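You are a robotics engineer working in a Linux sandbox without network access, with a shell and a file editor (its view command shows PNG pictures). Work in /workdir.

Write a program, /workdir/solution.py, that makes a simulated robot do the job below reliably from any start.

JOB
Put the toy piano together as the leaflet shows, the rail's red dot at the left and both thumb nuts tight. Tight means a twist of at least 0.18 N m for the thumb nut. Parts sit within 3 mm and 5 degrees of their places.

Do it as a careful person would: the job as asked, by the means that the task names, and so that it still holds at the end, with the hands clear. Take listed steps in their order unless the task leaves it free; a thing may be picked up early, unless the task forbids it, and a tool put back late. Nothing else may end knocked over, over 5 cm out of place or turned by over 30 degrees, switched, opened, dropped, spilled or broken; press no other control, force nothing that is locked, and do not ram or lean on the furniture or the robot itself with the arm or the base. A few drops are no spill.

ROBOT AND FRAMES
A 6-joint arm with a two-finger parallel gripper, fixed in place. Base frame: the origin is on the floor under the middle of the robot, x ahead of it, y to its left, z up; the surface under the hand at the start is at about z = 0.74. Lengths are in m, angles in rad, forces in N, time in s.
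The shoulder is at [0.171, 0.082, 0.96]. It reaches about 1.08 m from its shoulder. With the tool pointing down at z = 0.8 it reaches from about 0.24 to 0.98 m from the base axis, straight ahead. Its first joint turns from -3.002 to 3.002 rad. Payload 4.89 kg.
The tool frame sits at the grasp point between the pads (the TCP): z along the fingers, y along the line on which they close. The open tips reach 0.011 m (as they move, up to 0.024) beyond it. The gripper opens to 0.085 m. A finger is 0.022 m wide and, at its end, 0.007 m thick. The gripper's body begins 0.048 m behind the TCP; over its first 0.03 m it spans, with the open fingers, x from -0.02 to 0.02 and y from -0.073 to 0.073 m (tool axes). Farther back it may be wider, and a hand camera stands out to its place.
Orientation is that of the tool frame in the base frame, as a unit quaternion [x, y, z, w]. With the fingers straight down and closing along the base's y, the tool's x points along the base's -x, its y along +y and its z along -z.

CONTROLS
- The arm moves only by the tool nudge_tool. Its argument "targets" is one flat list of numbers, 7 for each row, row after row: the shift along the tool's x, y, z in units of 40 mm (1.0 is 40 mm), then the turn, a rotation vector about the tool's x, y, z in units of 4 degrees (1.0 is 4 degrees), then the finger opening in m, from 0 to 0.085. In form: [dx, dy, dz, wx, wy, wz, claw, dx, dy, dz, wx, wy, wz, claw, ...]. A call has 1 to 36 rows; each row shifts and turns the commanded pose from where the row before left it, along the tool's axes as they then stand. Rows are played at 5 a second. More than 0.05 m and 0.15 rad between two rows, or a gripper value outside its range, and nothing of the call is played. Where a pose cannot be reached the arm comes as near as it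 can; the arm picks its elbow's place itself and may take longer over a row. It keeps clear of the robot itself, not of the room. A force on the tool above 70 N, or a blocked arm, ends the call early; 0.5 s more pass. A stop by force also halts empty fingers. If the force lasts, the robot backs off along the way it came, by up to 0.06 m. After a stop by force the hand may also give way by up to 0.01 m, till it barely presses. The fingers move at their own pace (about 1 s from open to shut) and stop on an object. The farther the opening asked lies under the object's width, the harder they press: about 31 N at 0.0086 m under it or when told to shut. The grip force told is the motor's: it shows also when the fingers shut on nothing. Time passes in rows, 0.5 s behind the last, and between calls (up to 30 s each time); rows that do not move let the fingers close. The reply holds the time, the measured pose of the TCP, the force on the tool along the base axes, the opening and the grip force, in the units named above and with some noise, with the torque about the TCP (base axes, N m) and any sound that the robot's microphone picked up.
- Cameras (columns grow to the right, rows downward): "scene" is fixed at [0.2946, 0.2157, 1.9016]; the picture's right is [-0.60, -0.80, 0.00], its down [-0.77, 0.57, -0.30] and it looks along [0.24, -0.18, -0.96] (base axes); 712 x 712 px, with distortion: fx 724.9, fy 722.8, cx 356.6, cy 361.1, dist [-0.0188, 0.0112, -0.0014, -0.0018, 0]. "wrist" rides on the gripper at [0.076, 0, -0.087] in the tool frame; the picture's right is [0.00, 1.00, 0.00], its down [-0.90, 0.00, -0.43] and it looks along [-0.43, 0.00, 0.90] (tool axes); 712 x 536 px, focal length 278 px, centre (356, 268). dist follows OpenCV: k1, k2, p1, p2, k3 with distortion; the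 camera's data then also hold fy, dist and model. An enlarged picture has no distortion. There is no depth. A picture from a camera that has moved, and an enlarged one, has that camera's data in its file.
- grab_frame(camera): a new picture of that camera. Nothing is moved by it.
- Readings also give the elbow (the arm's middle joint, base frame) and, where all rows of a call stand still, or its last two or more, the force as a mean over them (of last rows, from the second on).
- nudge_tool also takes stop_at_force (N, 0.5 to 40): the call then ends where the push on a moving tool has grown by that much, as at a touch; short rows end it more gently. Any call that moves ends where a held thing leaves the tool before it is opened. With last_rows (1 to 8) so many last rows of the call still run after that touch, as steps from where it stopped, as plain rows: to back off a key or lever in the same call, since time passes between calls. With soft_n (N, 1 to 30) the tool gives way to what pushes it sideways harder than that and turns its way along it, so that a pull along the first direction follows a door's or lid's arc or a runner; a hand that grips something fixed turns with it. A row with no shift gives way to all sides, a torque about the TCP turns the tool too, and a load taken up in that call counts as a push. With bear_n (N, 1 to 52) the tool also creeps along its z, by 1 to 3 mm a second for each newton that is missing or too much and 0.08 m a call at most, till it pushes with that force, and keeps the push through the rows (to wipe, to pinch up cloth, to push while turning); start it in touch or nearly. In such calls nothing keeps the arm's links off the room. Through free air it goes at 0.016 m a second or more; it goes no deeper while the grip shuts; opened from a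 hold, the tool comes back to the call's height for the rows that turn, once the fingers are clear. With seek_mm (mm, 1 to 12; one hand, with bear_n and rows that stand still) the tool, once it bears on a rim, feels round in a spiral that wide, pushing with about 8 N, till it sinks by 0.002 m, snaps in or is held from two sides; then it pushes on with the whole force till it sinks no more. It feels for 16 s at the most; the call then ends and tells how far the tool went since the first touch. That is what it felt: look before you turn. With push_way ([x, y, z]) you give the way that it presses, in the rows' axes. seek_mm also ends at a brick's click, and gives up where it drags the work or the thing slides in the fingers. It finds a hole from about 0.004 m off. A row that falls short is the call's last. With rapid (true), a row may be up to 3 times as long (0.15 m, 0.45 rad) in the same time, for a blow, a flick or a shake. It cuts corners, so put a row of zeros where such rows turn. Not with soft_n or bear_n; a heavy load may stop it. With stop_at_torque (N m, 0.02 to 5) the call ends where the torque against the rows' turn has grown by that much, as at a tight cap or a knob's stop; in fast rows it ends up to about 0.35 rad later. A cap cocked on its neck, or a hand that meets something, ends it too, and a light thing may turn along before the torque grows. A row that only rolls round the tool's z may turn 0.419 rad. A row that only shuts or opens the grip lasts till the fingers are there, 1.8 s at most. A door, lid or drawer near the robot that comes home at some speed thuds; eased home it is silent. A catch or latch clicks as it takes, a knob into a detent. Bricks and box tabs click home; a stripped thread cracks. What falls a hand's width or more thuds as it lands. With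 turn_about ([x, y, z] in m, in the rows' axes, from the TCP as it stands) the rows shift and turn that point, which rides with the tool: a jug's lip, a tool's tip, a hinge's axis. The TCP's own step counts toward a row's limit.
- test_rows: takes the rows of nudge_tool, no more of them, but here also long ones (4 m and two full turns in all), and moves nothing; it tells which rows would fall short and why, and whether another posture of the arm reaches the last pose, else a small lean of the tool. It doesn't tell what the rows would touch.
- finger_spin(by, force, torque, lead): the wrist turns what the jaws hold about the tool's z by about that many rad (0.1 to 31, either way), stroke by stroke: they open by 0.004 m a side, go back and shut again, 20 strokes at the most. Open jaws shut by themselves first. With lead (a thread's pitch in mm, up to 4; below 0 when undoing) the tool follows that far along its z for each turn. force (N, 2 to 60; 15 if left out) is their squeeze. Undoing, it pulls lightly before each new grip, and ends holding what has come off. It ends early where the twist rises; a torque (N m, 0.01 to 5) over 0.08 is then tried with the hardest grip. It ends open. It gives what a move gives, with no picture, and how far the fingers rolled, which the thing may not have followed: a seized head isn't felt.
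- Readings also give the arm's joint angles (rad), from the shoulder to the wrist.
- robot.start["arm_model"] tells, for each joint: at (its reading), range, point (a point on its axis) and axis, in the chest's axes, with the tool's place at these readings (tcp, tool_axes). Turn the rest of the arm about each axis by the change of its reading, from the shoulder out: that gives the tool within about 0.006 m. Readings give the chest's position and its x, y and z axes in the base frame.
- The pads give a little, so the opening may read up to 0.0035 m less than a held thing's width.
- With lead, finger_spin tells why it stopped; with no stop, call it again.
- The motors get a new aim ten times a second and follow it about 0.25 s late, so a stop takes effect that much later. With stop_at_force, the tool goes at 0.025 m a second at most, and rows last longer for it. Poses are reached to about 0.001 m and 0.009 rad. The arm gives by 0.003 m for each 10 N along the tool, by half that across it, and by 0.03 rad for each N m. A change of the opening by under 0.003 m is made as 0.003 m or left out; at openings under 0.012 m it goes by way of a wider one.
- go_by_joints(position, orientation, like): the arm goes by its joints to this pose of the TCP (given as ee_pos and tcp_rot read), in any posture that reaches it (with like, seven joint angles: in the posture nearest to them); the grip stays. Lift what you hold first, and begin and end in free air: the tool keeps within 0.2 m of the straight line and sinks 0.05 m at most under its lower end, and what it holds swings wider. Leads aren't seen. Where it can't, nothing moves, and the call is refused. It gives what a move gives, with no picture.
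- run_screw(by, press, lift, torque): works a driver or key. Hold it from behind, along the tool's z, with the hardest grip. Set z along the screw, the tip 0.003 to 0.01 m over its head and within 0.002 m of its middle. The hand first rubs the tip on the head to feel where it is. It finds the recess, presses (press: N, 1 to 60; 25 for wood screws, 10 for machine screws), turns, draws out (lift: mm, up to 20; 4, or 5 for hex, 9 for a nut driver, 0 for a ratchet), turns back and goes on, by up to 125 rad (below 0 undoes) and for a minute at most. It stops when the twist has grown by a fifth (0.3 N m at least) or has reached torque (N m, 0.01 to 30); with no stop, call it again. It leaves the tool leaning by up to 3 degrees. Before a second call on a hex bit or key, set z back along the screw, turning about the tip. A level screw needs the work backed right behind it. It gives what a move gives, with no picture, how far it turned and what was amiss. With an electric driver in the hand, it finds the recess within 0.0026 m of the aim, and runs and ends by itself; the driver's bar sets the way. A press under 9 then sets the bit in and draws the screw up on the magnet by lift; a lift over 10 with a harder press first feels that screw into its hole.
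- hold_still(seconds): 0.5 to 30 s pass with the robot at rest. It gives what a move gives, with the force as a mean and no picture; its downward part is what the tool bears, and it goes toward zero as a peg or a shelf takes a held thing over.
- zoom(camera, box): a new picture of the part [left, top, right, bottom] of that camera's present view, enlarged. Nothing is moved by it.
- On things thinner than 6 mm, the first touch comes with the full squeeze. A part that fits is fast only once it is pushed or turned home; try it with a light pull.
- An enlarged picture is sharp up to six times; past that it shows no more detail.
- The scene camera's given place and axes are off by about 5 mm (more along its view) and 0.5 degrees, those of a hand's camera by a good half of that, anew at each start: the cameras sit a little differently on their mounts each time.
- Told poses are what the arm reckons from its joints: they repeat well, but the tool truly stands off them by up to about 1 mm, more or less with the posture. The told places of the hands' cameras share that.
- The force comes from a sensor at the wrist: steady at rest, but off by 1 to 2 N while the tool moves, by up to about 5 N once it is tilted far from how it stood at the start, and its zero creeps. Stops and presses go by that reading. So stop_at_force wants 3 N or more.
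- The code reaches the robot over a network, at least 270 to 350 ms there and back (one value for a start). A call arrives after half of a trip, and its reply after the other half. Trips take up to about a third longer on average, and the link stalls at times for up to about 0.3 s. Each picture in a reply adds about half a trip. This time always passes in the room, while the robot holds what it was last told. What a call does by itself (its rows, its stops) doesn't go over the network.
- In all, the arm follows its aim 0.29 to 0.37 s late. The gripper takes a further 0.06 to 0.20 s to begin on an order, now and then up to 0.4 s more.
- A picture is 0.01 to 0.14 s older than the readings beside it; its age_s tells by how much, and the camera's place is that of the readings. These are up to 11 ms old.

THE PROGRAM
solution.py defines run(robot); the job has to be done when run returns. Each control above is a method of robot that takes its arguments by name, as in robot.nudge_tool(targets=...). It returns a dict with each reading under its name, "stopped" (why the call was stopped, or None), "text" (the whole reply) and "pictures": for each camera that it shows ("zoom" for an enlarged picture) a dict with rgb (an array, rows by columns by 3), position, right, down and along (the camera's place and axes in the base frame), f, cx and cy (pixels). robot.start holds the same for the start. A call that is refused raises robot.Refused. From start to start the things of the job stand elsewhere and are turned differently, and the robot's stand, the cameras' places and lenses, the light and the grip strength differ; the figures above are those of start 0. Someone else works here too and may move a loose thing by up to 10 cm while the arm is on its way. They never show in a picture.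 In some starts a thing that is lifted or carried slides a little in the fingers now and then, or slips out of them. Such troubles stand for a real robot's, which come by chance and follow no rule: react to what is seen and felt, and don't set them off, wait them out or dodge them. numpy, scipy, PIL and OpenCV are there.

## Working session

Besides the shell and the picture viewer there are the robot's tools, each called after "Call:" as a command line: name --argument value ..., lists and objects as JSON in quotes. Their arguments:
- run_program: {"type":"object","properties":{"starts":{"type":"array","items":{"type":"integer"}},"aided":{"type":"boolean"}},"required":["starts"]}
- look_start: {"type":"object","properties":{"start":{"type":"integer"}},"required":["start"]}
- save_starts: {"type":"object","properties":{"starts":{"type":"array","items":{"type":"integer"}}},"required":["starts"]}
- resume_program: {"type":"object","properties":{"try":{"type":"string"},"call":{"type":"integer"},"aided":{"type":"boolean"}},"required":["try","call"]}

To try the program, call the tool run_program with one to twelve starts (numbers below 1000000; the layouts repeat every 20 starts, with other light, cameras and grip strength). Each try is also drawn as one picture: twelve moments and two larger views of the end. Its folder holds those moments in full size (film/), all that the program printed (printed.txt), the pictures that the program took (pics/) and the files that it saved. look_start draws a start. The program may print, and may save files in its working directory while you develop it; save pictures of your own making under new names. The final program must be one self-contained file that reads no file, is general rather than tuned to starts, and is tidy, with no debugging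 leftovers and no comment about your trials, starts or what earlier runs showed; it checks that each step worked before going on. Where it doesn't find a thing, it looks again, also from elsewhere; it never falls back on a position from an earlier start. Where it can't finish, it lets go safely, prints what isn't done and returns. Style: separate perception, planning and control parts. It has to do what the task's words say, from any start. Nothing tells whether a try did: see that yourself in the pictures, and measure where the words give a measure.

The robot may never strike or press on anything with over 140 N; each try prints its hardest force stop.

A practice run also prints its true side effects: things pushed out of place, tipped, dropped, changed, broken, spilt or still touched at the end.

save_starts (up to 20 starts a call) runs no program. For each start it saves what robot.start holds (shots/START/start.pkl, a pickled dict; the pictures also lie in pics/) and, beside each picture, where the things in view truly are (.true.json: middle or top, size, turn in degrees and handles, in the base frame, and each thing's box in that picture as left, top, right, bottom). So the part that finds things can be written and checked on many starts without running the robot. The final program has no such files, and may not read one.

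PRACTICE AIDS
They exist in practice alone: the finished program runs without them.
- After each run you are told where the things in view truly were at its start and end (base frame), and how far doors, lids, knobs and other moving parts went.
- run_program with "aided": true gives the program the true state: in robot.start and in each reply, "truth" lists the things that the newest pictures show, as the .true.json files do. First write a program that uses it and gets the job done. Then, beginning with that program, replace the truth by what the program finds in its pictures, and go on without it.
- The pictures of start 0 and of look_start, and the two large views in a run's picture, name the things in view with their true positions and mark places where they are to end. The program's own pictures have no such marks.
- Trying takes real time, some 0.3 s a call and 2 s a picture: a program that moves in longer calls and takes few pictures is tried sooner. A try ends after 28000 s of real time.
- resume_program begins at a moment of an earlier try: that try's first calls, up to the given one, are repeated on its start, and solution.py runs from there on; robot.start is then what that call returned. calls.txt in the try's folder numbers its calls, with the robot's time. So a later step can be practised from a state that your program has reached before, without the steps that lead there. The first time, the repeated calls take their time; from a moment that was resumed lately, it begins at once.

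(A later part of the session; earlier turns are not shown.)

```bash
cd /workdir; sed -n 95,380p solution.py
```

```text
    angles = 2 * np.pi * (np.arange(sides) + 0.5) / sides
    return np.c_[x + radius * np.cos(angles), y + radius * np.sin(angles)]


class Solid:
    """The convex hull of some corners."""

    def __init__(self, corners):
        hull = ConvexHull(corners)
        self.corners, planes = hull.points[hull.vertices], hull.equations
        self.planes = planes[np.unique(planes.round(4) + 0.0, axis=0, return_index=True)[1]]

    def distance(self, points):
        """Negative inside; outside, at most the true distance."""
        return (points @ self.planes[:, :3].T + self.planes[:, 3]).max(axis=-1)

    def edges(self):
        """Two corner numbers and two face normals for each edge."""
        on_face = np.abs(self.corners @ self.planes[:, :3].T + self.planes[:, 3]) < 1e-4
        for a, b in itertools.combinations(range(len(self.planes)), 2):
            shared = np.flatnonzero(on_face[:, a] & on_face[:, b])
            if len(shared) == 2:
                yield shared[0], shared[1], self.planes[a, :3], self.planes[b, :3]

    def hides(self, eye, points, margin):
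        """Whether the sight lines from the eye to the points pass through the solid, grown by margin."""
        at_eye = self.planes[:, :3] @ eye + self.planes[:, 3] - margin
        slope = (points - eye) @ self.planes[:, :3].T
        slope[np.abs(slope) < 1e-9] = 1e-9
        crossing = -at_eye / slope
        enters = np.where(slope < 0, crossing, 0).max(axis=1)
        leaves = np.where(slope > 0, crossing, 1).min(axis=1)
        return np.maximum(enters, 0) < np.minimum(leaves, 1)


class Shape:
    """Convex solids with points along their visible edges and along outlines drawn on their faces.

    Spots tell one side from another: two points, their face's normal, and 1 if the first is poorer in blue, else -1.
    Spots that lie far apart may be lit differently, so they are told by hue.
    """

    def __init__(self, solids, marks=(), spots=(), by_hue=False, spacing=2.5):
        self.spots, self.by_hue = spots, by_hue
        self.solids = [Solid(corners) for corners in solids]
        self.corners = np.vstack([solid.corners for solid in self.solids])
        self.low, self.high = self.corners.min(axis=0), self.corners.max(axis=0)
        self.middle = (self.low + self.high) / 2
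        self.radius = np.linalg.norm(self.high - self.low) / 2
        lines = [(solid.corners[i], solid.corners[j], one, other)
                 for solid in self.solids for i, j, one, other in solid.edges()]
        for outline, normal in marks:
            lines += [(a, b, normal, normal) for a, b in zip(outline, np.roll(outline, 1, axis=0))]
        rows = []
        for a, b, one, other in lines:
            count = max(1, round(np.linalg.norm(b - a) / spacing))
            rows += [(a + (b - a) * (k + 0.5) / count, unit(b - a), one, other) for k in range(count)]
        points, along, one, other = np.array(rows).transpose(1, 0, 2)
        free = np.ones(len(points), bool)
        for face, neighbour in ((one, other), (other, one)):
            inward = np.cross(face, along)
            inward *= -np.sign((inward * neighbour).sum(axis=1, keepdims=True).round(6))
            free &= self.distance(points + 0.1 * face + 0.2 * inward) > 0
        self.points, self.along, self.normals = points, along, np.stack([one, other], 1)
        self.keep(free)

    def joined(self, other, place):
        """This shape with another one fixed to it at a place."""
        whole, axes = copy.copy(self), place[:3, :3]
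        whole.solids = self.solids + [Solid(carry(place, solid.corners)) for solid in other.solids]
        whole.points = np.vstack([self.points, carry(place, other.points)])
        whole.along = np.vstack([self.along, other.along @ axes.T])
        whole.normals = np.vstack([self.normals, other.normals @ axes.T])
        return whole

    def keep(self, chosen):
        self.points, self.along, self.normals = self.points[chosen], self.along[chosen], self.normals[chosen]

    def distance(self, points):
        return np.min([solid.distance(points) for solid in self.solids], axis=0)

    def hides(self, eye, points, margin):
        hidden = np.zeros(len(points), bool)
        sight = unit(points - eye)
        near = np.linalg.norm(np.cross(sight, self.middle - eye), axis=1) < self.radius + abs(margin)
        if near.any():
            hidden[near] = np.any([solid.hides(eye, points[near], margin) for solid in self.solids], axis=0)
        return hidden


# =============================================================================
# Models of the kit and of the hand.
# Kit axes: x to the player's right, y away from the player, z up.
# =============================================================================

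KEY_PITCH = 23.5
WHITE_XS = [(k - 3.5) * KEY_PITCH for k in range(8)]
SHARP_XS = [k * KEY_PITCH for k in (-3, -2, 0, 1, 2)]
PIN_ROW = 13.0        # y of the pins under the keys' tails, and of the studs
FELT_TOP = 16.0
CHEEK_TOP = 34.0
RAIL_TOP = 47.8
STUD_X = 107.0
STUD_TOP = 60.0
LID_TOP = 128.0
SLOT_Y = 73.8
MAT_THICKNESS = 9.0
TABLE_HEIGHT = 740.0


def hole(x, y, radius, z, normal):
    return prism(ring(x, y, radius), [z], 2), normal


def white_key(left_notch, right_notch):
    """The origin is the lower end of the hole through the tail."""
    height, half, tail, front, back = 16.8, 11.25, 5.65, -108.2, 12.15
    if left_notch or right_notch:
        solids = [box((-half, half), (front, -65.05), (0, height)),
                  box((-tail if left_notch else -half, tail if right_notch else half), (-65.05, back), (0, height))]
    else:
        solids = [box((-half, half), (front, back), (0, height))]
    holes = [(0, height, Z), (0, 0, -Z), (-89, 0, -Z)]
    return Shape(solids, [hole(0, y, 2.25, z, normal) for y, z, normal in holes],
                 [((0, y, z), (0, y - 7, z), normal, 1) for y, z, normal in holes]
                 + [((0, -89, height), (0, -96, height), Z, -1)])


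def sharp_key():
    sides = (-5.4, 5.4)
    raised = prism([(-63.4, 0), (-15, 0), (-15, 27.8), (-61.4, 27.8), (-63.4, 24.2)], sides, 0)
    return Shape([raised, box(sides, (-15, 11.9), (0, 16.8))],
                 [hole(0, 0, 2.5, 16.8, Z), hole(0, 0, 2.5, 0, -Z), hole(0, -51, 2.5, 0, -Z)], spacing=1.8)


def key_rail():
    holes = [hole(x, 0, 3.6, z, normal) for x in (-STUD_X, STUD_X) for z, normal in ((13.8, Z), (0, -Z))]
    dots = [hole(x, 0, 9.2, 13.8, Z) for x in WHITE_XS]
    warm_to_cool = [((warm + 6.5, 0, 13.8), (cool + 6.5, 0, 13.8), Z, 1)
                    for warm in WHITE_XS[1:3] for cool in WHITE_XS[5:7]]
    return Shape([box((-118.9, 118.9), (-12.9, 12.9), (0, 13.8))], holes + dots, warm_to_cool, by_hue=True)


def thumb_nut():
    """A twelve-sided knob, its flats square to x and y, on a round boss."""
    return Shape([prism(ring(0, 0, 13.05, 12), (4.5, 15.8), 2), prism(ring(0, 0, 8, 16), (0, 4.5), 2)],
                 [hole(0, 0, 3.25, 15.8, Z), hole(0, 0, 3.25, 0, -Z)], spacing=1.6)


def music_rest():
    half = [(55, 0), (55, 62.2), (40, 71.2), (15, 76.1)]
    sheet = prism([(-48, 18), (48, 18), (48, 60), (-48, 60)], [-3], 1)
    red_notes = [((x, -3, 23.3), (x / 2, -3, 22), -Y, 1) for x in (-36.3, 35.7)]
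    return Shape([prism(half + [(-x, z) for x, z in half], (-3, 3), 1)], [(sheet, -Y)], red_notes)


def piano_case():
    inner, outer, cheek = 95.5, 118.5, 33.7
    solids = [box((-inner, inner), (26.4, 52.5), (0, cheek)),
              box((-inner, inner), (-104, -96.8), (0, 20.8)),
              box((-inner, inner), (-96.8, 26.4), (0, FELT_TOP)),
              box((-outer, outer), (52.5, 100.9), (0, 122.7)),
              box((-122.5, 122.5), (48.2, 103.4), (122.7, 127.5))]
    for side in (-1, 1):
        wall = [(3.3, 127.5), (10.3, 127.5), (10.3, 140.1), (5.2, 140.1), (3.3, 137.2)]
        solids += [box((side * inner, side * outer), (-104, 52.5), (0, cheek)),
                   prism([(SLOT_Y + side * y, z) for y, z in wall], (-61.2, 61.2), 0),
                   box((side * 55.8, side * 61.2), (SLOT_Y - 3.3, SLOT_Y + 3.3), (127.5, 137.2)),
                   prism(ring(side * STUD_X, PIN_ROW, 3, 12), (cheek, STUD_TOP), 2)]
    shape = Shape(solids, spacing=3.0)
    shape.keep(shape.points[:, 2] > 3)
    return shape


def case_pins():
    rows = [(WHITE_XS + SHARP_XS, PIN_ROW, 32.3), (WHITE_XS, -76, 28.2), (SHARP_XS, -38, 32.3)]
    return Shape([box((x - 1.8, x + 1.8), (y - 1.8, y + 1.8), (FELT_TOP, top)) for xs, y, top in rows for x in xs])


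SHAPES = {
    "right-notched key": white_key(False, True),
    "twin-notched key": white_key(True, True),
    "left-notched key": white_key(True, False),
    "plain key": white_key(False, False),
    "sharp key": sharp_key(),
    "rail": key_rail(),
    "thumb nut": thumb_nut(),
    "music rest": music_rest(),
    "stand": Shape([box((-61.3, 61.3), (-10.3, 10.3), (0, 11.5))]),
    "mat": Shape([box((-460, 460), (-120, 120), (-MAT_THICKNESS, 0))], spacing=8.0),
    "table": Shape([box((-900, 900), (-700, 700), (-60, -MAT_THICKNESS))], spacing=200.0),
    "leaflet": Shape([prism([(0, -9), (190, 280), (300, -9)], (-80, 620), 0)], spacing=30.0),
    "case": piano_case(),
    "pins": case_pins(),
}

FULL_OPENING = 85.0
CAMERA_MOUNT = shift(76.4, 0, -86.9) @ turn(Y, -25.537) @ turn(Z, 90)
CAMERA_FOCAL, CAMERA_CENTRE = 278.0, np.array([356.0, 268.0])


def tip_reach(opening):
    """How far the fingertips stand beyond the TCP."""
    return np.sqrt(57.2 ** 2 - (opening / 2 - 5.7) ** 2) - 33.2


@functools.lru_cache(maxsize=None)
def hand_shape(opening, with_camera):
    """Fingers, links, palm and camera in the tool's axes, for an opening in whole mm."""
    tip, face = tip_reach(opening), opening / 2
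    pivot = np.array([face + 7.8, tip - 44])
    knuckle = np.array([np.interp(opening, (0, 22, 60, 85), values)
                        for values in ((54.5, 58.2, 61.5, 60.6), (-63, -68.6, -79, -87.1))])

    def link(start, end, radius, half_width):
        return prism(np.vstack([ring(*start, radius, 8), ring(*end, radius, 8)]), (-half_width, half_width), 0)

    finger = [box((-11, 11), (face, face + 7), (tip - 38, tip)),
              prism([(face + 7, tip - 6.5), (face + 10, tip - 6.5), (face + 13.5, tip - 11), (face + 13.5, tip - 44),
                     (face + 7, tip - 44)], (-8, 8), 0),
              link(pivot, pivot + (16.8, -6.3), 7.8, 13.5),
              link(pivot + (16.8, -6.3), knuckle, 7.8, 13.5),
              link(pivot, (13.5, -77.2), 6.8, 19.5),
              link(knuckle, (31, -84), 9, 7)]
    palm = [(7, 15, -47.5), (19.5, 21, -55.5), (19.5, 42, -80), (19.5, 38, -100)]
    body = [np.vstack([box((-x, x), (-y, y), [z]) for x, y, z in palm]),
            prism(ring(0, 0, 40, 12), (-100, -290), 2),
            box((-55, -30), (-22, 22), (-122, -80))]
    camera = [prism([(88, -80), (97, -106), (73, -117), (63, -91)], (-14, 14), 1),
              prism([(70, -100), (75, -113), (37, -129), (37, -113)], (-8, 8), 1)]
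    return Shape(finger + [corners * (1, -1, 1) for corners in finger] + body + camera * with_camera, spacing=4.0)


class Body:
    """A shape at a pose in the robot's base frame."""

    def __init__(self, kind, where, shape=None):
        self.kind, self.shape = kind, shape or SHAPES[kind]
        self.pose = pose(where[:3, 3], nearest_rotation(where[:3, :3]))
        self.worth = 0.0

    @property
    def middle(self):
        return carry(self.pose, self.shape.middle)

    @property
    def corners(self):
        return carry(self.pose, self.shape.corners)

    def distance(self, points):
        return self.shape.distance(carry(inverse(self.pose), points))

    def hides(self, eye, points, margin):
        back = inverse(self.pose)
        return self.shape.hides(carry(back, eye), carry(back, points), margin)


def hand_at(tool, opening, with_camera=True):
    return Body("hand", tool, hand_shape(round(opening), with_camera))


# =============================================================================
# Perception: fitting the models' edges to pictures from the hand's camera.
# =============================================================================

class Lens:
    """How the true camera stands off the told one."""

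    def __init__(self):
        self.offset = np.eye(4)


class View:
    """One picture, with the camera's pose and the hand that took it."""

    def __init__(self, picture, opening, lens):
        self.rgb, self.lens = picture["rgb"], lens
        axes = nearest_rotation(np.c_[picture["right"], picture["down"], picture["along"]])
        self.told = pose(1000 * np.array(picture["position"]), axes)
        self.focal, self.centre = picture["f"], np.array([picture["cx"], picture["cy"]]) - 0.5
        self.tool = self.told @ inverse(CAMERA_MOUNT)
        self.hand = hand_at(self.tool, opening, with_camera=False)

    @property
    def pose(self):
        return self.told @ self.lens.offset
```

```bash
cd /workdir; sed -n 1165,1480p solution.py
```

```text
        self.lowest, self.highest = np.array(model["range"]).T

    def forward(self, joints):
        """The tool's pose and every joint's point and axis."""
        turns = Rotation.from_rotvec(self.axes * (joints - self.rest)[:, None]).as_matrix()
        chain, points, axes = np.eye(4), [], []
        for point, axis, rotation in zip(self.points, self.axes, turns):
            points.append(carry(chain, point))
            axes.append(chain[:3, :3] @ axis)
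            chain = chain @ pose(point - rotation @ point, rotation)
        return chain @ self.tool, np.array(points), np.array(axes)

    def bearing(self, position):
        return heading(position - self.points[0])

    def solve(self, tool, near=None):
        """Joint angles for a tool pose, or None. On the way from near, the joints may come closer to their stops."""
        joints, margin = (self.rest.copy(), self.MARGIN) if near is None else (near.copy(), 0.3 * self.MARGIN - 0.02)
        if near is None:
            swing = wrapped(self.bearing(tool[:3, 3]) - self.bearing(self.tool[:3, 3]))
            roll = heading(tool[:3, 1]) - heading(self.tool[:3, 1])
            joints[[0, 6]] += np.radians([swing, wrapped(swing - roll)])
        for _ in range(25):
            reached, points, axes = self.forward(joints)
            twist = Rotation.from_matrix(tool[:3, :3] @ reached[:3, :3].T).as_rotvec()
            error = np.r_[(tool[:3, 3] - reached[:3, 3]) / 400, twist]
            if np.abs(error).max() < 1e-3:
                if near is None:
                    joints[6] = np.radians(wrapped(np.degrees(joints[6])))
                play = np.minimum(joints - self.lowest, self.highest - joints)
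                play[0] = min(play[0], joints[0] - np.interp(joints[1], *self.BODY) + 0.4 * margin[0])
                return joints if (play >= margin).all() else None
            jacobian = np.hstack([np.cross(axes, reached[:3, 3] - points) / 400, axes]).T
            change = jacobian.T @ np.linalg.solve(jacobian @ jacobian.T + 1e-3 * np.eye(6), error)
            joints += change / max(1, np.abs(change).max() / 0.5)
        return None

    def wrist(self, joints):
        """Points along the wrist's links."""
        points = self.forward(joints)[1]
        over_tool = points[6] + 100 * unit(points[6] - self.forward(joints)[0][:3, 3])
        chain = [points[4] + 150 * unit(points[3] - points[4]), points[4], points[5], over_tool]
        return np.vstack([np.linspace(a, b, 4) for a, b in zip(chain, chain[1:])])


def gap(a, b, enough):
    """The distance between two bodies, negative where they overlap; at most enough."""
    least = enough
    for one, other in ((a, b), (b, a)):
        points = carry(inverse(other.pose) @ one.pose, one.shape.points)
        points = points[((points > other.shape.low - least) & (points < other.shape.high + least)).all(axis=1)]
        if len(points):
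            least = min(least, other.shape.distance(points).min())
    return least


def clearance(body, obstacles, enough):
    least = enough
    for obstacle in obstacles:
        if np.linalg.norm(body.middle - obstacle.middle) < body.shape.radius + obstacle.shape.radius + enough:
            least = min(least, gap(body, obstacle, enough))
    return least


def between(start, end, count):
    """Poses on the straight way from start, which is left out, to end."""
    twist = difference(start, end)[3:]
    return [pose(start[:3, 3] + t * (end[:3, 3] - start[:3, 3]), (start @ step(np.r_[0, 0, 0, t * twist]))[:3, :3])
            for t in np.arange(1, count + 1) / count]


def raised(tool, height):
    return shift(z=height) @ tool


def hanging(position, facing, lean=0.0):
    """The tool pointing down, its camera looking toward the heading facing; lean swings the fingers that way."""
    return pose(position) @ turn(Z, facing) @ turn(Y, 180 - lean)


class Router:
    """Finds the lowest way up, across and down that the joints allow and that keeps clear of things."""

    ROOM, SAG = 10.0, 8.0
    WRIST_RADIUS = 62.0
    WAYS = sorted(itertools.product((0, 15, 30, 45, 65, 90, 120, 160, 210, 270), (0, 60, -60, 130, -130)),
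                  key=lambda way: way[0] + 0.8 * abs(way[1]))

    def __init__(self, kinematics):
        self.kinematics = kinematics

    def room(self, tool, opening, obstacles, load=None, enough=ROOM):
        """Clearance of the hand and of its load, a body posed in the tool's axes that may have slid down a little."""
        least = clearance(hand_at(tool, opening), obstacles, enough)
        if load is not None:
            least = min(least, clearance(Body(load.kind, raised(tool @ load.pose, -self.SAG)), obstacles, enough))
        return least

    def wrist_clear(self, joints, obstacles):
        points = self.kinematics.wrist(joints)
        return all(obstacle.distance(points).min() > self.WRIST_RADIUS for obstacle in obstacles)

    def reaches(self, tool, obstacles):
        joints = self.kinematics.solve(tool)
        return joints is not None and self.wrist_clear(joints, obstacles)

    def across(self, start, end, roll, bulge):
        """Poses from start to end in an arc that bulges to one side, the wrist rolling evenly by about roll."""
        bearing = self.kinematics.bearing
        swing = wrapped(bearing(end[:3, 3]) - bearing(start[:3, 3]))
        unturned = pose(end[:3, 3], (turn(Z, roll - swing) @ end)[:3, :3])
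        size, aside = difference(start, unturned), turn(Z, heading(end[:3, 3] - start[:3, 3]))[:3, 1]
        length = np.hypot(np.linalg.norm(size[:3]), np.pi * bulge)
        count = int(max(length / 15, np.linalg.norm(size[3:]) / 5, abs(swing - roll) / 5)) + 1
        poses = []
        for k, tool in enumerate(between(start, unturned, count), 1):
            position = tool[:3, 3] + bulge * np.sin(np.pi * k / count) * aside
            yaw = wrapped(bearing(position) - bearing(start[:3, 3])) - roll * k / count
            poses.append(pose(position, (turn(Z, yaw) @ tool)[:3, :3]))
        return poses

    def route(self, start, joints, end, rooms, obstacles):
        """Legs (lists of poses) from start to end, or None. rooms tell the clearance on setting out and arriving."""
        goal = self.kinematics.solve(end)
        if goal is None:
            return None
        roll = np.degrees(goal[6] - joints[6])

        @functools.cache
        def lifts(rise):
            level = min(start[2, 3], end[2, 3]) + rise
            return self.lift(start, joints, level, rooms[0]), self.lift(end, goal, level, rooms[-1])

        for rise, bulge in self.WAYS:
            up, down = lifts(rise)
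            if up and down:
                legs = [up, self.across(up[-1], down[-1], roll, bulge), between(down[-1], end, 8)]
                if (all(room(tool) >= self.ROOM for tool in legs[1][:-1] for room in rooms)
                        and self.followable(legs, joints, obstacles)):
                    return legs
        return None

    def lift(self, tool, joints, level, room):
        """A leg up to the level, or None. At the edge of the reach or under an overhang it slants to the shoulder."""
        inward = unit((self.kinematics.points[0] - tool[:3, 3]) * (1, 1, 0))
        present = room(tool)
        least = min(4, present, 1.3 * present) - 0.5
        for slope in (0, 0.25, 0.5, 0.9):
            height = max(0, level - tool[2, 3])
            leg = between(tool, pose(height * (Z + slope * inward)) @ tool, int(height / 12) + 1)
            if self.kinematics.solve(leg[-1], joints) is not None and all(room(place) >= least for place in leg):
                return leg
        return None

    def followable(self, legs, joints, obstacles):
        for tool in itertools.chain(legs[0][-1:], legs[1][1::2], legs[2][-1:]):
            joints = self.kinematics.solve(tool, joints)
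            if joints is None or not self.wrist_clear(joints, obstacles):
                return False
        return True


AIM_ROW = 165
CLEAR_VIEW = (136, 0, 576, 331)


def aimed(point, distance, facing, lean):
    """The tool pose from which the point shows in the middle of the picture's part that the fingers leave clear."""
    tool = hanging((0, 0, 0), facing, lean)
    sight = (tool @ CAMERA_MOUNT)[:3, :3] @ unit(np.array([0, AIM_ROW - CAMERA_CENTRE[1], CAMERA_FOCAL]))
    return pose(point - distance * sight - carry(tool, CAMERA_MOUNT[:3, 3])) @ tool


def framing(tool, points):
    """The region to enlarge so that the points fill the picture."""
    local = carry(inverse(tool @ CAMERA_MOUNT), points)
    pixels = local[:, :2] / np.maximum(local[:, 2:], 1) * CAMERA_FOCAL + CAMERA_CENTRE
    whole = 2 * CAMERA_CENTRE
    low, high = np.clip([pixels.min(axis=0) - 18, pixels.max(axis=0) + 18], 0, whole)
    size = whole * max(*((high - low) / whole), 1 / 6)
    corner = np.clip((low + high - size) / 2, 0, whole - size)
    return np.r_[corner, corner + size]


WHITE_ORDER = [WHITE_KEYS[k] for k in (0, 1, 2, 0, 1, 1, 2, 3)]
STEPS = [
    *((f"white key {k + 1}", WHITE_ORDER[k], shift(x, PIN_ROW, FELT_TOP)) for k, x in enumerate(WHITE_XS)),
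    *((f"sharp key {k + 1}", "sharp key", shift(x, PIN_ROW, FELT_TOP)) for k, x in enumerate(SHARP_XS)),
    ("rail", "rail", shift(0, PIN_ROW, CHEEK_TOP)),
    ("left thumb nut", "thumb nut", shift(-STUD_X, PIN_ROW, RAIL_TOP)),
    ("right thumb nut", "thumb nut", shift(STUD_X, PIN_ROW, RAIL_TOP)),
    ("music rest", "music rest", shift(0, SLOT_Y, LID_TOP)),
]


class Insertion:
    """How a part goes in.

    The points that are aimed; their heights over the seat when just clear, to go for, and low enough to let go;
    the part's play; how far toward the player it is aimed, to keep a key's tail off the ledge behind it;
    the tilt with which one end goes first, to part the neighbours;
    and the lean toward the player that keeps the hand off the piano's back. The part rights itself when let go.
    """

    def __init__(self, points, entry, goal, enough, play, shy=0.0, tilt=0.0, lean=0.0):
        self.points, self.entry, self.goal = np.array(points, float), entry, goal
        self.enough, self.play, self.shy, self.tilt, self.lean = np.array(enough), play, shy, tilt, lean

    def poised(self, height, aside=np.zeros(3), dip=0):
        """The part's pose in its seat's axes: aside in units of the play, its front (dip 1) or tail (-1) the lowest."""
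        tilted = turn(X, self.lean + dip * self.tilt)
        return pose(self.play * aside - self.shy * Y + (height - carry(tilted, self.points)[:, 2].min()) * Z) @ tilted


INSERTIONS = {
    **dict.fromkeys(WHITE_KEYS, Insertion([(0, 0, 0), (0, -89, 0)], 19, 12.8, (16.2, 14.6), 0.6, shy=0.6)),
    "sharp key": Insertion([(0, 0, 0), (0, -51, 0)], 19, 11.5, 13, 0.5, shy=0.4, tilt=4.0),
    "rail": Insertion([(-STUD_X, 0, 0), (STUD_X, 0, 0)], 29, 19, 22, 0.6, shy=-0.3, lean=15.5),
    "thumb nut": Insertion([(0, 0, 0)], 15, 2, 9, 0.9),
    "music rest": Insertion([(-55, 0, 0), (55, 0, 0)], 15, 2, 5, 1.1),
}


class Bench:
    """What is known of the things on the table."""

    def __init__(self):
        self.case, self.mat, self.stand = None, None, None
        self.loose, self.seated, self.outline = [], [], SHAPES["case"]

    def add_seated(self, kind, place):
        self.seated.append((kind, place))
        self.outline = self.outline.joined(SHAPES[kind], place)

    @property
    def piano(self):
        """The case with all that is seated in it, as one body."""
        return Body("case", self.case.pose, self.outline)

    @property
    def strays(self):
        """The loose parts that lie on the piano."""
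        return [part for part in self.loose if stands_over(self.case, part.middle)]

    def missing(self, family):
        known = [kind for kind, _ in self.seated] + [body.kind for body in self.loose]
        return family.count - sum(kind in family.kinds for kind in known)

    def absent(self, besides):
        """The kinds of which not all parts are known, even with the kinds besides."""
        known = [kind for kind, _ in self.seated] + [body.kind for body in self.loose] + besides
        return set(collections.Counter(kind for _, kind, _ in STEPS) - collections.Counter(known))

    @property
    def complete(self):
        return not any(self.missing(family) > 0 for family in FAMILIES)

    def seat(self, kind, place):
        return Body(kind, self.case.pose @ place)

    def solids(self, without=()):
        """The things that can hide one another."""
        things = [self.case, *(self.seat(*seated) for seated in self.seated), *self.loose, self.stand]
        return [thing for thing in things if thing and thing not in without]

    def witness(self, views):
        return Witness(views, self.solids(), self.mat)

    def obstacles(self, without=()):
        """All that the hand has to keep clear of. The leaflet leans back from behind the mat and the parts."""
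        if self.case is None:
            return []
        ground = (self.mat or self.case).pose
        corners = carry(inverse(ground), np.vstack([body.corners for body in self.solids()]))
        foot = max(SHAPES["mat"].high[1], corners[corners[:, 0] > 0, 1].max()) + 5
        fixed = [Body("pins", self.case.pose), Body("table", ground), Body("leaflet", ground @ shift(y=foot))]
        return self.solids(without) + fixed + [self.mat] * bool(self.mat)


class Grip:
    """The tool's pose in a part's axes while it holds the part, and the part's width between the pads.

    In a rough grip the pads don't meet flat faces, so the part may turn between them.
    """

    def __init__(self, tool, width, rough=False):
        self.tool, self.width, self.rough = tool, width, rough

    @classmethod
    def at(cls, tip, closing, approach, width):
        axes = np.c_[np.cross(closing, approach), closing, approach]
        return cls(pose(tip - approach * tip_reach(width), axes), width)


def fitting_grips(kind):
    """The grips in which a part can go to its seat, the handiest first."""
    def from_above(tips, closing, width, leans=(0,)):
        return [Grip.at(np.array(tip) + 8 * abs(np.sin(np.radians(lean))) * Z, side * closing,
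                        carry(turn(closing, lean), -Z), width) for lean in leans for tip in tips for side in (-1, 1)]

    if kind in WHITE_KEYS:
        return from_above([(0, -77, 6.5), (0, -77, 10.8), (0, -92, 10.8)], X, 22.2, (0, 12, -12))
    if kind == "sharp key":
        return from_above([(0, -30, 13), (0, -30, 20), (0, -48, 20)], X, 10.8, (0, 12, -12))
    if kind == "rail":
        return from_above([(0, 0, 6.0)], Y, 25.8, (0, 12, -12))
    if kind == "thumb nut":
        return from_above([(0, 0, 5.5)], X, 25.2)[:1]
    return [Grip.at(np.array([-side * 22, 0, 55]), side * Y, carry(turn(Y, side * lean), -Z), 6.0)
            for lean in (0, 12, -12) for side in (1, -1)]


def pinches(kind):
    """Boxes within a part whose two faces across an axis the pads can bear on: (axis, low corner, high corner)."""
    if kind in WHITE_KEYS:
        tail = SHAPES[kind].solids[-1].corners
```

```bash
cd /workdir; sed -n 1860,2400p solution.py
```

```text
        self.play([self.aim], [np.clip(opening, 0, FULL_OPENING)])

    def grasp(self, width, rough=False):
        """Squeezes a thing of that width, or of any up to it. Tells whether the fingers stopped on it.

        Keeps in hold the opening under which the thing is gone.
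        """
        self.grip(0)
        if (3 if rough else width - 4.5) < self.opening < width + 2 + 2 * rough:
            self.hold = 2.5 if rough else self.opening - 2
        return self.hold is not None

    def strokes(self, count, sweep, shut, wide, torque):
        """Rolls on with the fingers shut and back with them wide, count times or till the twist reaches torque."""
        angles = np.linspace(0, sweep, int(sweep / self.ROW_ROLL) + 2)
        stroke = [(angle, shut) for angle in angles] + [(angle, wide) for angle in angles[::-1]]
        angles, claws = zip(*(stroke * count)[:-len(angles)])
        return self.play([self.aim @ turn(Z, angle) for angle in angles], claws, stop_at_torque=torque)

    def twist_at(self, target):
        """Goes to the target and reads, at rest, the twist about the tool's z."""
        self.play([target])
        return -self.torque @ self.tool[:3, 2]

    def tighten(self, width, sweep, torque):
        """Grips and rolls on in small steps, by sweep at most. Tells whether the twist rose to torque and stayed up."""
        zero = np.mean([self.twist_at(self.aim) for _ in range(4)])
        if self.grasp(width):
            start, twists = self.aim, [0.0, 0.0]
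            for angle in np.arange(1.5, sweep, 1.5):
                twists.append(self.twist_at(start @ turn(Z, angle)) - zero)
                if twists[-1] >= torque and twists[-2] >= 0.7 * torque or np.mean(twists[-3:]) >= 0.92 * torque:
                    return True
        return False

    def photograph(self, region=None, opening=None):
        """A view from the hand's camera. From here on the tool's pose is reckoned from that view's."""
        if region is None:
            picture = self.call("grab_frame", camera="wrist")["pictures"]["wrist"]
        else:
            picture = self.call("zoom", camera="wrist", box=[round(edge) for edge in region])["pictures"]["zoom"]
        view = View(picture, self.opening if opening is None else opening, self.lens)
        self.offset, self.tool = inverse(self.reading) @ view.tool, view.tool
        return view


class Carrier:
    """Takes the hand, and the part in it, about the bench."""

    def __init__(self, robot):
        self.arm, self.router = Arm(robot), Router(Kinematics(robot.start))
        self.bench, self.load, self.width = Bench(), None, None

    @property
    def held(self):
        """The load where it is now."""
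        return Body(self.load.kind, self.arm.tool @ self.load.pose)

    def gauge(self, claw=None):
        """A function that tells the clearance of the hand, as it is or opened to claw, and of its load at a pose."""
        opening = self.width if self.load else self.arm.opening if claw is None else claw
        return functools.partial(self.router.room, opening=opening, obstacles=self.bench.obstacles(), load=self.load)

    def try_to_go(self, target, claw=None):
        """Tells whether there was a route that the arm could follow."""
        arm = self.arm
        rooms = [self.gauge()] if claw is None or abs(claw - arm.opening) < 2 else [self.gauge(), self.gauge(claw)]
        legs = self.router.route(arm.tool, arm.joints, target, rooms, self.bench.obstacles())
        arrived = legs and arm.travel(legs, 0.7 if self.load else 1.0, claw)
        if legs and arm.stopped:
            raise Setback(f"stopped on the way: {arm.stopped}")
        return bool(arrived)

    def go(self, target, claw=None):
        if not self.try_to_go(target, claw):
            raise Setback("there is no route")

    def rise(self, height, pace):
        """Tells whether nothing was in the way."""
        arm = self.arm
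        leg = self.router.lift(arm.tool, arm.joints, arm.tool[2, 3] + height, self.gauge())
        return leg is not None and arm.travel([leg], pace)

    def photograph(self, points):
        """An enlarged view of the points."""
        return self.arm.photograph(framing(self.arm.tool, points), self.width)

    def view_from_afar(self, point, distance, facing, lean):
        """Brings the camera to bear on a point, that way or else from the robot's side. Tells whether it could."""
        outward, obstacles = self.router.kinematics.bearing(point), self.bench.obstacles()
        ways = ((facing, lean), (facing + 20, lean), (outward, 8), (outward, 18), (outward, 30))
        tools = (aimed(point, distance + farther, *way) for way in ways for farther in (0, 45, 90))
        return any(self.router.room(tool, FULL_OPENING, obstacles, enough=25) >= 25
                   and self.try_to_go(tool, FULL_OPENING) for tool in tools)

    def views_around(self, points, distance, ways):
        """Enlarged views of the points from each way (degrees aside from the player's side, lean) that is open."""
        middle, facing = (points.min(axis=0) + points.max(axis=0)) / 2, heading(self.bench.case.pose[:3, 1])
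        views = [self.photograph(points) for aside, lean in ways
                 if self.view_from_afar(middle, distance, facing + aside, lean)]
        if not views:
            raise Setback("the camera can't be brought to bear")
        return views


# =============================================================================
# The job: looking for the parts, fitting them, and what to do after a setback.
# =============================================================================

class Scout:
    """Looks for things and keeps the bench up to date."""

    STATIONS = [(x, y, 0) for y, xs in ((-230, (-390, -130, 130, 390)), (-80, (480, 240, -240, -480)),
                                        (70, (-390, -190, 190, 390))) for x in xs]
    THREE_SIDES = ((0, 0), (-60, 28), (60, 28))
    FIVE_SIDES = ((-100, 22), (-40, 28), (0, 0), (40, 28), (100, 22))
    CALIBRATION_WAYS = ((0, 5), (-65, 10), (0, 28), (65, 10), (0, -17))

    def __init__(self, carrier):
        self.carrier, self.arm, self.bench = carrier, carrier.arm, carrier.bench
        self.survey_ways = itertools.cycle(((0, -5), (45, 8), (-45, 8)))

    def spot_case(self):
        """The case as seen from high up, or None."""
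        views = []
        for bearing in (-25, -70, 20, 65):
            if self.carrier.view_from_afar(carry(turn(Z, bearing), (650, 0, TABLE_HEIGHT)), 600, bearing, -5):
                views.append(self.arm.photograph())
                case = find_case(views)
                if case:
                    return case
        return None

    def find_piano(self):
        """Measures the case, and the lens with it, from five sides."""
        bench, lens = self.bench, self.arm.lens
        for _ in range(3):
            lens.offset = np.eye(4)
            bench.case = self.spot_case()
            if bench.case:
                views = self.carrier.views_around(bench.case.corners, 280, self.CALIBRATION_WAYS)
                bench.case = calibrate(bench.case, views, lens)
                if merit(bench.case, views, ()) > 0.6:
                    return
        raise Setback("the piano's case wasn't found")

    def follow_piano(self):
        """Finds where the piano stands now; a light push is enough to shift it."""
        bench = self.bench
        views = self.carrier.views_around(bench.case.corners, 280, self.THREE_SIDES)
        for shoved in (False, True):
            piano = relocate(bench.piano, views) if shoved else bench.piano
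            piano = search(piano, views, bench.loose, (2, 2, 0.3, 0.02, 0.02, 1), pose(piano.middle), 3)
            if piano.worth > LIKELY:
                bench.case = Body("case", piano.pose)
                return
        raise Setback("the piano isn't where it was")

    def survey(self):
        """Looks over the whole bench for the loose parts, each time from another side.

        Then looks closely at the doubtful ones, and where a part was that no longer shows anywhere.
        """
        bench, views = self.bench, []
        aside, lean = next(self.survey_ways)
        for station in carry(bench.case.pose, self.STATIONS):
            if self.carrier.view_from_afar(station, 330, heading(bench.case.pose[:3, 1]) + aside, lean):
                views.append(self.arm.photograph(CLEAR_VIEW))
        bench.mat = bench.mat or find_mat(views, bench.case)
        known = list(bench.loose)
        self.update(known, Chart(bench.case.pose, (-580, 580), (-340, 170), 1.5), views)
        for body in known:
            if bench.missing(family_of(body.kind)) > 0 and not any(overlap(body, other) for other in bench.loose):
                bench.loose.append(Body(body.kind, body.pose))
        for body in list(bench.loose):
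            if body in bench.loose and doubtful(body):
                self.inspect(body.middle, 45)
        bench.stand = bench.stand or first(stand for body in bench.loose for stand in with_stand(body))

    def inspect(self, point, radius):
        """Looks closely, from five sides, at what lies within radius of a point."""
        bench = self.bench
        ground = bench.case.pose @ pose(carry(inverse(bench.case.pose), point) * (1, 1, 0))
        near = [body for body in bench.loose if np.linalg.norm((body.middle - point)[:2]) < radius]
        scene = np.vstack([carry(ground, prism(ring(0, 0, radius + 30), [10], 2))] + [body.corners for body in near])
        views = self.carrier.views_around(scene, 155 + radius, self.FIVE_SIDES)
        span = (-radius - 70, radius + 70)
        self.update(near, Chart(ground, span, span, 1.5), views, closely=len(views) > 2)

    def comb(self):
        """Inspects the piano and then the whole bench, until nothing is missing."""
        for point in carry(self.bench.case.pose, [(0, -30, 0), *sorted(self.STATIONS, key=np.linalg.norm)]):
            if not self.bench.complete:
                self.inspect(point, 110)

    def update(self, bodies, chart, views, closely=False):
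        """Checks the known bodies against the views, then searches the chart for the missing and the doubtful."""
        bench, doubts = self.bench, []
        for body in bodies:
            bench.loose.remove(body)
            near = best_views(body.middle, views, bench.solids(), 3)
            seen = bench.witness(near).recheck(body) if near else body
            if seen:
                (doubts if doubtful(seen) else bench.loose).append(seen)
        for family in FAMILIES:
            count = bench.missing(family)
            if count > 0:
                others = bench.solids(without=[bench.stand] * ("music rest" in family.kinds))
                believed = [body for body in doubts if body.kind in family.kinds]
                found = find_parts(family, count, chart, views, bench.mat, others, believed)
                if closely and sum(body.worth > family.sure for body in found) < count:
                    found = credible(found + self.find_strays(family, chart, views, found), others)[:count]
                    found = [body for body in found if body.worth > 0.55]
                bench.loose += found

    def find_strays(self, family, chart, views, found):
        """Looks for a part of the family that lies anyhow, apart from those that were found beyond doubt."""
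        bench = self.bench
        sure = [body for body in found if body.worth > family.sure]
        kinds = bench.absent([body.kind for body in sure]) & set(family.kinds)
        known = sure + [thing for thing in bench.obstacles() if thing.kind != "leaflet"]
        cloud = EdgeCloud(chart, 150 if chart.covers(bench.case.middle) else 80, views, known, family.hue)
        return find_stray(family, sorted(kinds), cloud, Witness(views, bench.solids() + sure, bench.mat))

    def look_at_seat(self, kind, place):
        """The part at a seat as it is seen from here or, in doubt, from three sides; None if it isn't seen."""
        bench = self.bench
        seat = bench.seat(kind, place)
        found = find_at_seat(seat, [self.carrier.photograph(seat.corners)], bench.solids())
        if found is None or not is_home(found, seat):
            self.follow_piano()
            seat = bench.seat(kind, place)
            found = find_at_seat(seat, self.carrier.views_around(seat.corners, 200, self.THREE_SIDES), bench.solids())
        return found


class Fitter:
    """Takes parts and puts them in their places."""

    THREAD_PITCH, NUT_TORQUE = 1.0, 0.23
    AIMS = [carry(turn(Z, 137.5 * k), Y * np.sqrt(k) / 2) for k in range(16)]

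    def __init__(self, carrier, scout):
        self.carrier, self.arm, self.bench, self.scout = carrier, carrier.arm, carrier.bench, scout
        self.planner = Planner(carrier.router, self.bench)
        self.scene = None

    def fetch(self, seat):
        """Ends holding a part for the seat. Keeps in scene the place where it last dealt with a part."""
        for _ in range(8):
            self.scene = None
            move = self.planner.next_move(seat)
            if move is None:
                raise Setback(f"there is no {seat.kind} that can be taken")
            part, plan = move
            self.scene = part.middle
            if isinstance(plan, Drag):
                self.drag(part, plan)
                continue
            if not self.carrier.try_to_go(plan.tool @ shift(z=-Planner.STAND_OFF), plan.opening):
                self.planner.misses.append(plan.tool)
                continue
            view = self.carrier.photograph(part.corners)
            self.bench.loose.remove(part)
            seen = self.bench.witness([view]).recheck(part)
            if seen is None:
                self.planner.misses.append(plan.tool)
                raise Setback(f"the {part.kind} isn't where it was")
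            same = min(alike(seen), key=lambda body: np.abs(difference(plan.body.pose, body.pose)[3:]).max())
            if not agree(same, plan.body, 10):
                self.bench.loose.append(seen)
                continue
            self.take(same, plan.grip, same.pose @ inverse(plan.body.pose) @ plan.tool)
            if plan.spot is None:
                return
            self.set_down(plan.spot, measured=not plan.grip.rough)
        raise Setback(f"couldn't get hold of a {seat.kind}")

    def drag(self, part, plan):
        """Slides a part along under the shut fingertips, and sees where it has got to."""
        arm, carrier = self.arm, self.carrier
        carrier.go(raised(plan.tool, 35), 0)
        arm.feel(raised(plan.tool, 4), 4, 4)
        if not arm.feel(raised(plan.tool, -12), 3, 1):
            leg = between(arm.tool, pose(plan.way) @ arm.tool, int(np.linalg.norm(plan.way) / 3))
            arm.play(leg, bear_n=4, push_way=(-arm.tool[2, :3]).tolist())
        carrier.rise(50, 0.5)
        self.scout.inspect(part.middle + plan.way / 2, 70)

    def take(self, body, grip, tool):
        arm, carrier = self.arm, self.carrier
        if not arm.move(tool @ shift(z=-22), 0.6):
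            self.give_up_on(tool, "the arm can't get there")
        arm.settle(tool @ shift(z=-22), 0.9)
        views, solids = [carrier.photograph(body.corners)], self.bench.solids()
        still = fit(body, views, solids, (1.5, 1.5, 0.5, 0.5, 0.5, 1), 5)
        strength, share = support(still, views, solids)
        if strength < 0.4 and share > 0.04:
            self.give_up_on(tool, f"the {body.kind} has been moved")
        if not arm.feel(tool, 8, 5):
            self.give_up_on(tool, "the fingers met something")
        arm.settle(tool, 0.9)
        off = difference(tool, arm.tool) * (1, 0, 1, 0, 1, 0)
        if not arm.grasp(grip.width, grip.rough):
            arm.grip(max(arm.opening, grip.width) + 8)
            self.give_up_on(tool, "the grip failed")
        carrier.load, carrier.width = Body(body.kind, inverse(grip.tool @ step(off))), grip.width
        if stands_over(self.bench.case, body.middle):
            self.ease_out(tool)
        if not carrier.rise(25, 0.3):
            raise Setback("the part can't be lifted")

    def ease_out(self, tool):
        """Lifts the load off the piano, unless it is caught there and would take the piano along."""
        arm, force = self.arm, self.arm.force
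        arm.feel(raised(tool, 20), 4, 2)
        if arm.force[2] < min(force[2], 0) - 2:
            arm.move(tool, 0.2)
            self.let_go(4)
            self.give_up_on(tool, "the part is caught")

    def give_up_on(self, tool, why):
        """Backs away from a grip, which isn't tried again for this step."""
        self.planner.misses.append(tool)
        self.arm.move(self.arm.tool @ shift(z=-40), 0.5)
        raise Setback(why)

    def measure_load(self):
        """Finds how the load sits in the hand. Gives the view, which shows what is around the load too."""
        carrier = self.carrier
        around = box((-25, 25), (-25, 25), (-20, 0))
        view = carrier.photograph(np.vstack([carrier.held.corners + offset for offset in around]))
        held, pads = carrier.held, self.arm.tool @ shift(z=tip_reach(carrier.width) - 3)
        found = find_in_hand(held, view, self.bench.solids(), pads)
        if max(found.worth, support(found, [view], self.bench.solids())[0]) < 0.4:
            raise Setback(f"the {held.kind} isn't seen in the hand")
        carrier.load = Body(held.kind, inverse(self.arm.tool) @ found.pose)
        return view

    def measure_case(self, view):
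        """Finds where the case stands now, as seen from the very posture in which the load goes in."""
        bench = self.bench
        others = [self.carrier.held, *bench.loose]
        frame = pose(self.carrier.held.middle, bench.case.pose[:3, :3])
        piano = search(bench.piano, [view], others, (1.2, 1.2, 0.3, 0.02, 0.02, 0.3), frame, 2)
        if support(piano, [view], others)[0] < 0.36:
            raise Setback("the case isn't where it was")
        bench.case = Body("case", piano.pose)

    def let_go(self, margin):
        """Opens the fingers by margin a side and draws them back."""
        arm, carrier = self.arm, self.carrier
        self.scene = carrier.held.middle
        arm.grip(carrier.width + 2 * margin)
        carrier.load = carrier.width = None
        arm.move(arm.tool @ shift(z=-45), 0.4)

    def set_down(self, spot, measured=True):
        """Leaves the load in the pose of spot, and sees how it has come to lie."""
        arm, carrier = self.arm, self.carrier
        carrier.go(raised(spot.pose @ inverse(carrier.load.pose), 25))
        if measured:
            self.measure_load()
        tool = spot.pose @ inverse(carrier.load.pose)
        if arm.feel(raised(tool, 6), 4, 4):
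            arm.feel(raised(tool, -2 if measured else -8), 4, 1)
        self.let_go(5)
        seen = self.bench.witness([carrier.photograph(spot.corners)]).recheck(spot)
        self.bench.loose += [seen] * bool(seen)
        if seen is None or seen.worth < 0.6 or not measured:
            self.scout.inspect(spot.middle, 45 + spot.shape.radius / 2)

    def put_aside(self):
        """Frees the hand: at a free spot if there is one, else on whatever is below."""
        arm, carrier = self.arm, self.carrier
        spot = self.planner.resting_place(carrier.held, Grip(inverse(carrier.load.pose), carrier.width))
        if spot and carrier.try_to_go(raised(spot.pose @ inverse(carrier.load.pose), 25)):
            self.set_down(spot, measured=False)
        else:
            arm.feel(raised(arm.tool, -400), 4, 4)
            self.let_go(5)

    def lower_into(self, place):
        """Lowers the load onto its pins or into its slot, trying anew whenever it lands on an edge."""
        arm, carrier, bench = self.arm, self.carrier, self.bench
        way = INSERTIONS[carrier.load.kind]

        def over(*poise):
            return bench.case.pose @ place @ way.poised(*poise) @ inverse(carrier.load.pose)

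        def heights():
            return carry(inverse(bench.case.pose @ place) @ carrier.held.pose, way.points)[:, 2]

        carrier.go(over(way.entry + 12))
        for attempt, aside in enumerate(self.AIMS):
            self.measure_case(self.measure_load())
            if heights().min() < way.entry - 1:
                arm.move(raised(arm.tool, way.entry + 1 - heights().min()), 0.3)
            start = over(way.entry, aside, (-1) ** attempt)
            if arm.feel(start, 6, 4):
                arm.settle(start, 0.5, carry(carrier.load.pose, way.points), 6)
                arm.feel(over(way.goal, aside), 4, 2)
                if (heights() >= way.enough).any() and heights().mean() < way.entry - 3.6:
                    arm.feel(over(way.goal, aside), 8, 2)
            if (heights() < way.enough).all():
                self.measure_load()
                if (heights() < way.enough + 1 + 0.2 * attempt).all():
                    return
            arm.move(raised(arm.tool, max(3, way.entry + 3 - heights().min())), 0.3)
        raise Setback(f"the {carrier.load.kind} doesn't go in")

    def screw_down(self, nut, place):
        """Runs a nut down its stud in light strokes that spare the piano's back, and tightens it."""
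        arm, carrier = self.arm, self.carrier
        seat, grip = self.bench.case.pose @ place, fitting_grips("thumb nut")[0]
        height, middle = difference(seat, nut.pose)[2], -10 * np.sign(place[0, 3])
        if carrier.load is None:
            carrier.go(raised(seat @ grip.tool, height + 35), grip.width + 8)
            self.bench.loose.remove(nut)
        self.scene, carrier.load, carrier.width = nut.middle, None, None

        def open_at(roll):
            tool = raised(seat @ grip.tool, max(0, height)) @ turn(Z, roll)
            arm.grip(grip.width + 6)
            arm.move(tool)
            arm.settle(tool, 0.7, tries=2)

        for _ in range(20):
            open_at(middle - 30)
            ran_free = arm.strokes(4, 60, grip.width - 3, grip.width + 6.5, 0.13)
            height -= self.THREAD_PITCH * (4 if ran_free else 2) / 6
            if not ran_free:
                open_at(middle - 20)
                if arm.tighten(grip.width, 42, self.NUT_TORQUE):
                    arm.grip(grip.width + 7)
                    carrier.rise(45, 0.4)
                    return
        open_at(0)
        arm.move(raised(seat @ grip.tool, 45), 0.4)
        raise Setback("the thumb nut doesn't get tight")


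class Job:
    """The leaflet's steps in their order, each one checked and, after a setback, tried again."""

    TRIES = 12

    def __init__(self, robot):
        self.carrier = Carrier(robot)
        self.arm, self.bench = self.carrier.arm, self.carrier.bench
        self.scout = Scout(self.carrier)
        self.fitter = Fitter(self.carrier, self.scout)

    def take_stock(self, surveys):
        for _ in range(surveys):
            self.scout.survey()
            if self.bench.complete:
                return

    def fit_part(self, kind, place):
        bench, fitter = self.bench, self.fitter
        started = first(part for part in bench.loose if on_stud(part, bench.seat(kind, place)))
        if not started:
            fitter.fetch(bench.seat(kind, raised(place, 12 * (kind == "thumb nut"))))
            fitter.lower_into(place)
        if kind == "thumb nut":
            fitter.screw_down(started or self.carrier.held, place)
        else:
            fitter.let_go(2.5)
        found = self.scout.look_at_seat(kind, place)
        if found is None or not is_home(found, bench.seat(kind, place)):
            bench.loose += [found] * bool(found)
            raise Setback(f"the {kind} isn't home")
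        bench.add_seated(kind, place)

    def free_hand(self):
        """Puts down what is held. Tells where a part was last dealt with, if anywhere."""
        carrier = self.carrier
        if carrier.load and self.arm.hold is None:
            self.fitter.scene, carrier.load, carrier.width = carrier.held.middle, None, None
        carrier.rise(40, 0.4)
        if carrier.load:
            self.fitter.put_aside()
        return self.fitter.scene

    def recover(self, thoroughly):
        scene = self.free_hand()
        self.scout.follow_piano()
        if scene is not None:
            self.scout.inspect(scene, 110)
        if scene is None or thoroughly or not self.bench.complete:
            self.take_stock(1)
        if thoroughly:
            self.scout.comb()

    def prepare(self, _attempt):
        self.scout.find_piano()
        self.take_stock(2)

    def carry_out(self, name, kind, place):
        """Tells whether the step was done."""
        def action(attempt):
            if attempt:
                self.recover(thoroughly=attempt % 3 == 0)
            self.fit_part(kind, place)

        self.fitter.planner.misses.clear()
        return persist(name, action, self.TRIES)

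    def withdraw(self, _attempt):
        self.free_hand()
        self.carrier.rise(60, 0.6)


def persist(name, action, tries):
    """Calls action with the count of setbacks so far until it gets through. Tells whether it did.

    A fit or a plan that fails for want of usable data is a setback like any other.
    """
    for attempt in range(tries):
        try:
            action(attempt)
            return True
        except (Setback, ValueError, cv2.error) as setback:
            print(f"Setback ({name}): {setback}")
    return False


def run(robot):
    job = Job(robot)
    if persist("looking round", job.prepare, 3):
        for name, kind, place in STEPS:
            if not job.carry_out(name, kind, place):
                break
    persist("drawing back", job.withdraw, 3)
    left = [name for name, _, _ in STEPS[len(job.bench.seated):]]
    print("Not done: " + ", ".join(left) if left else "The piano is put together.")
```

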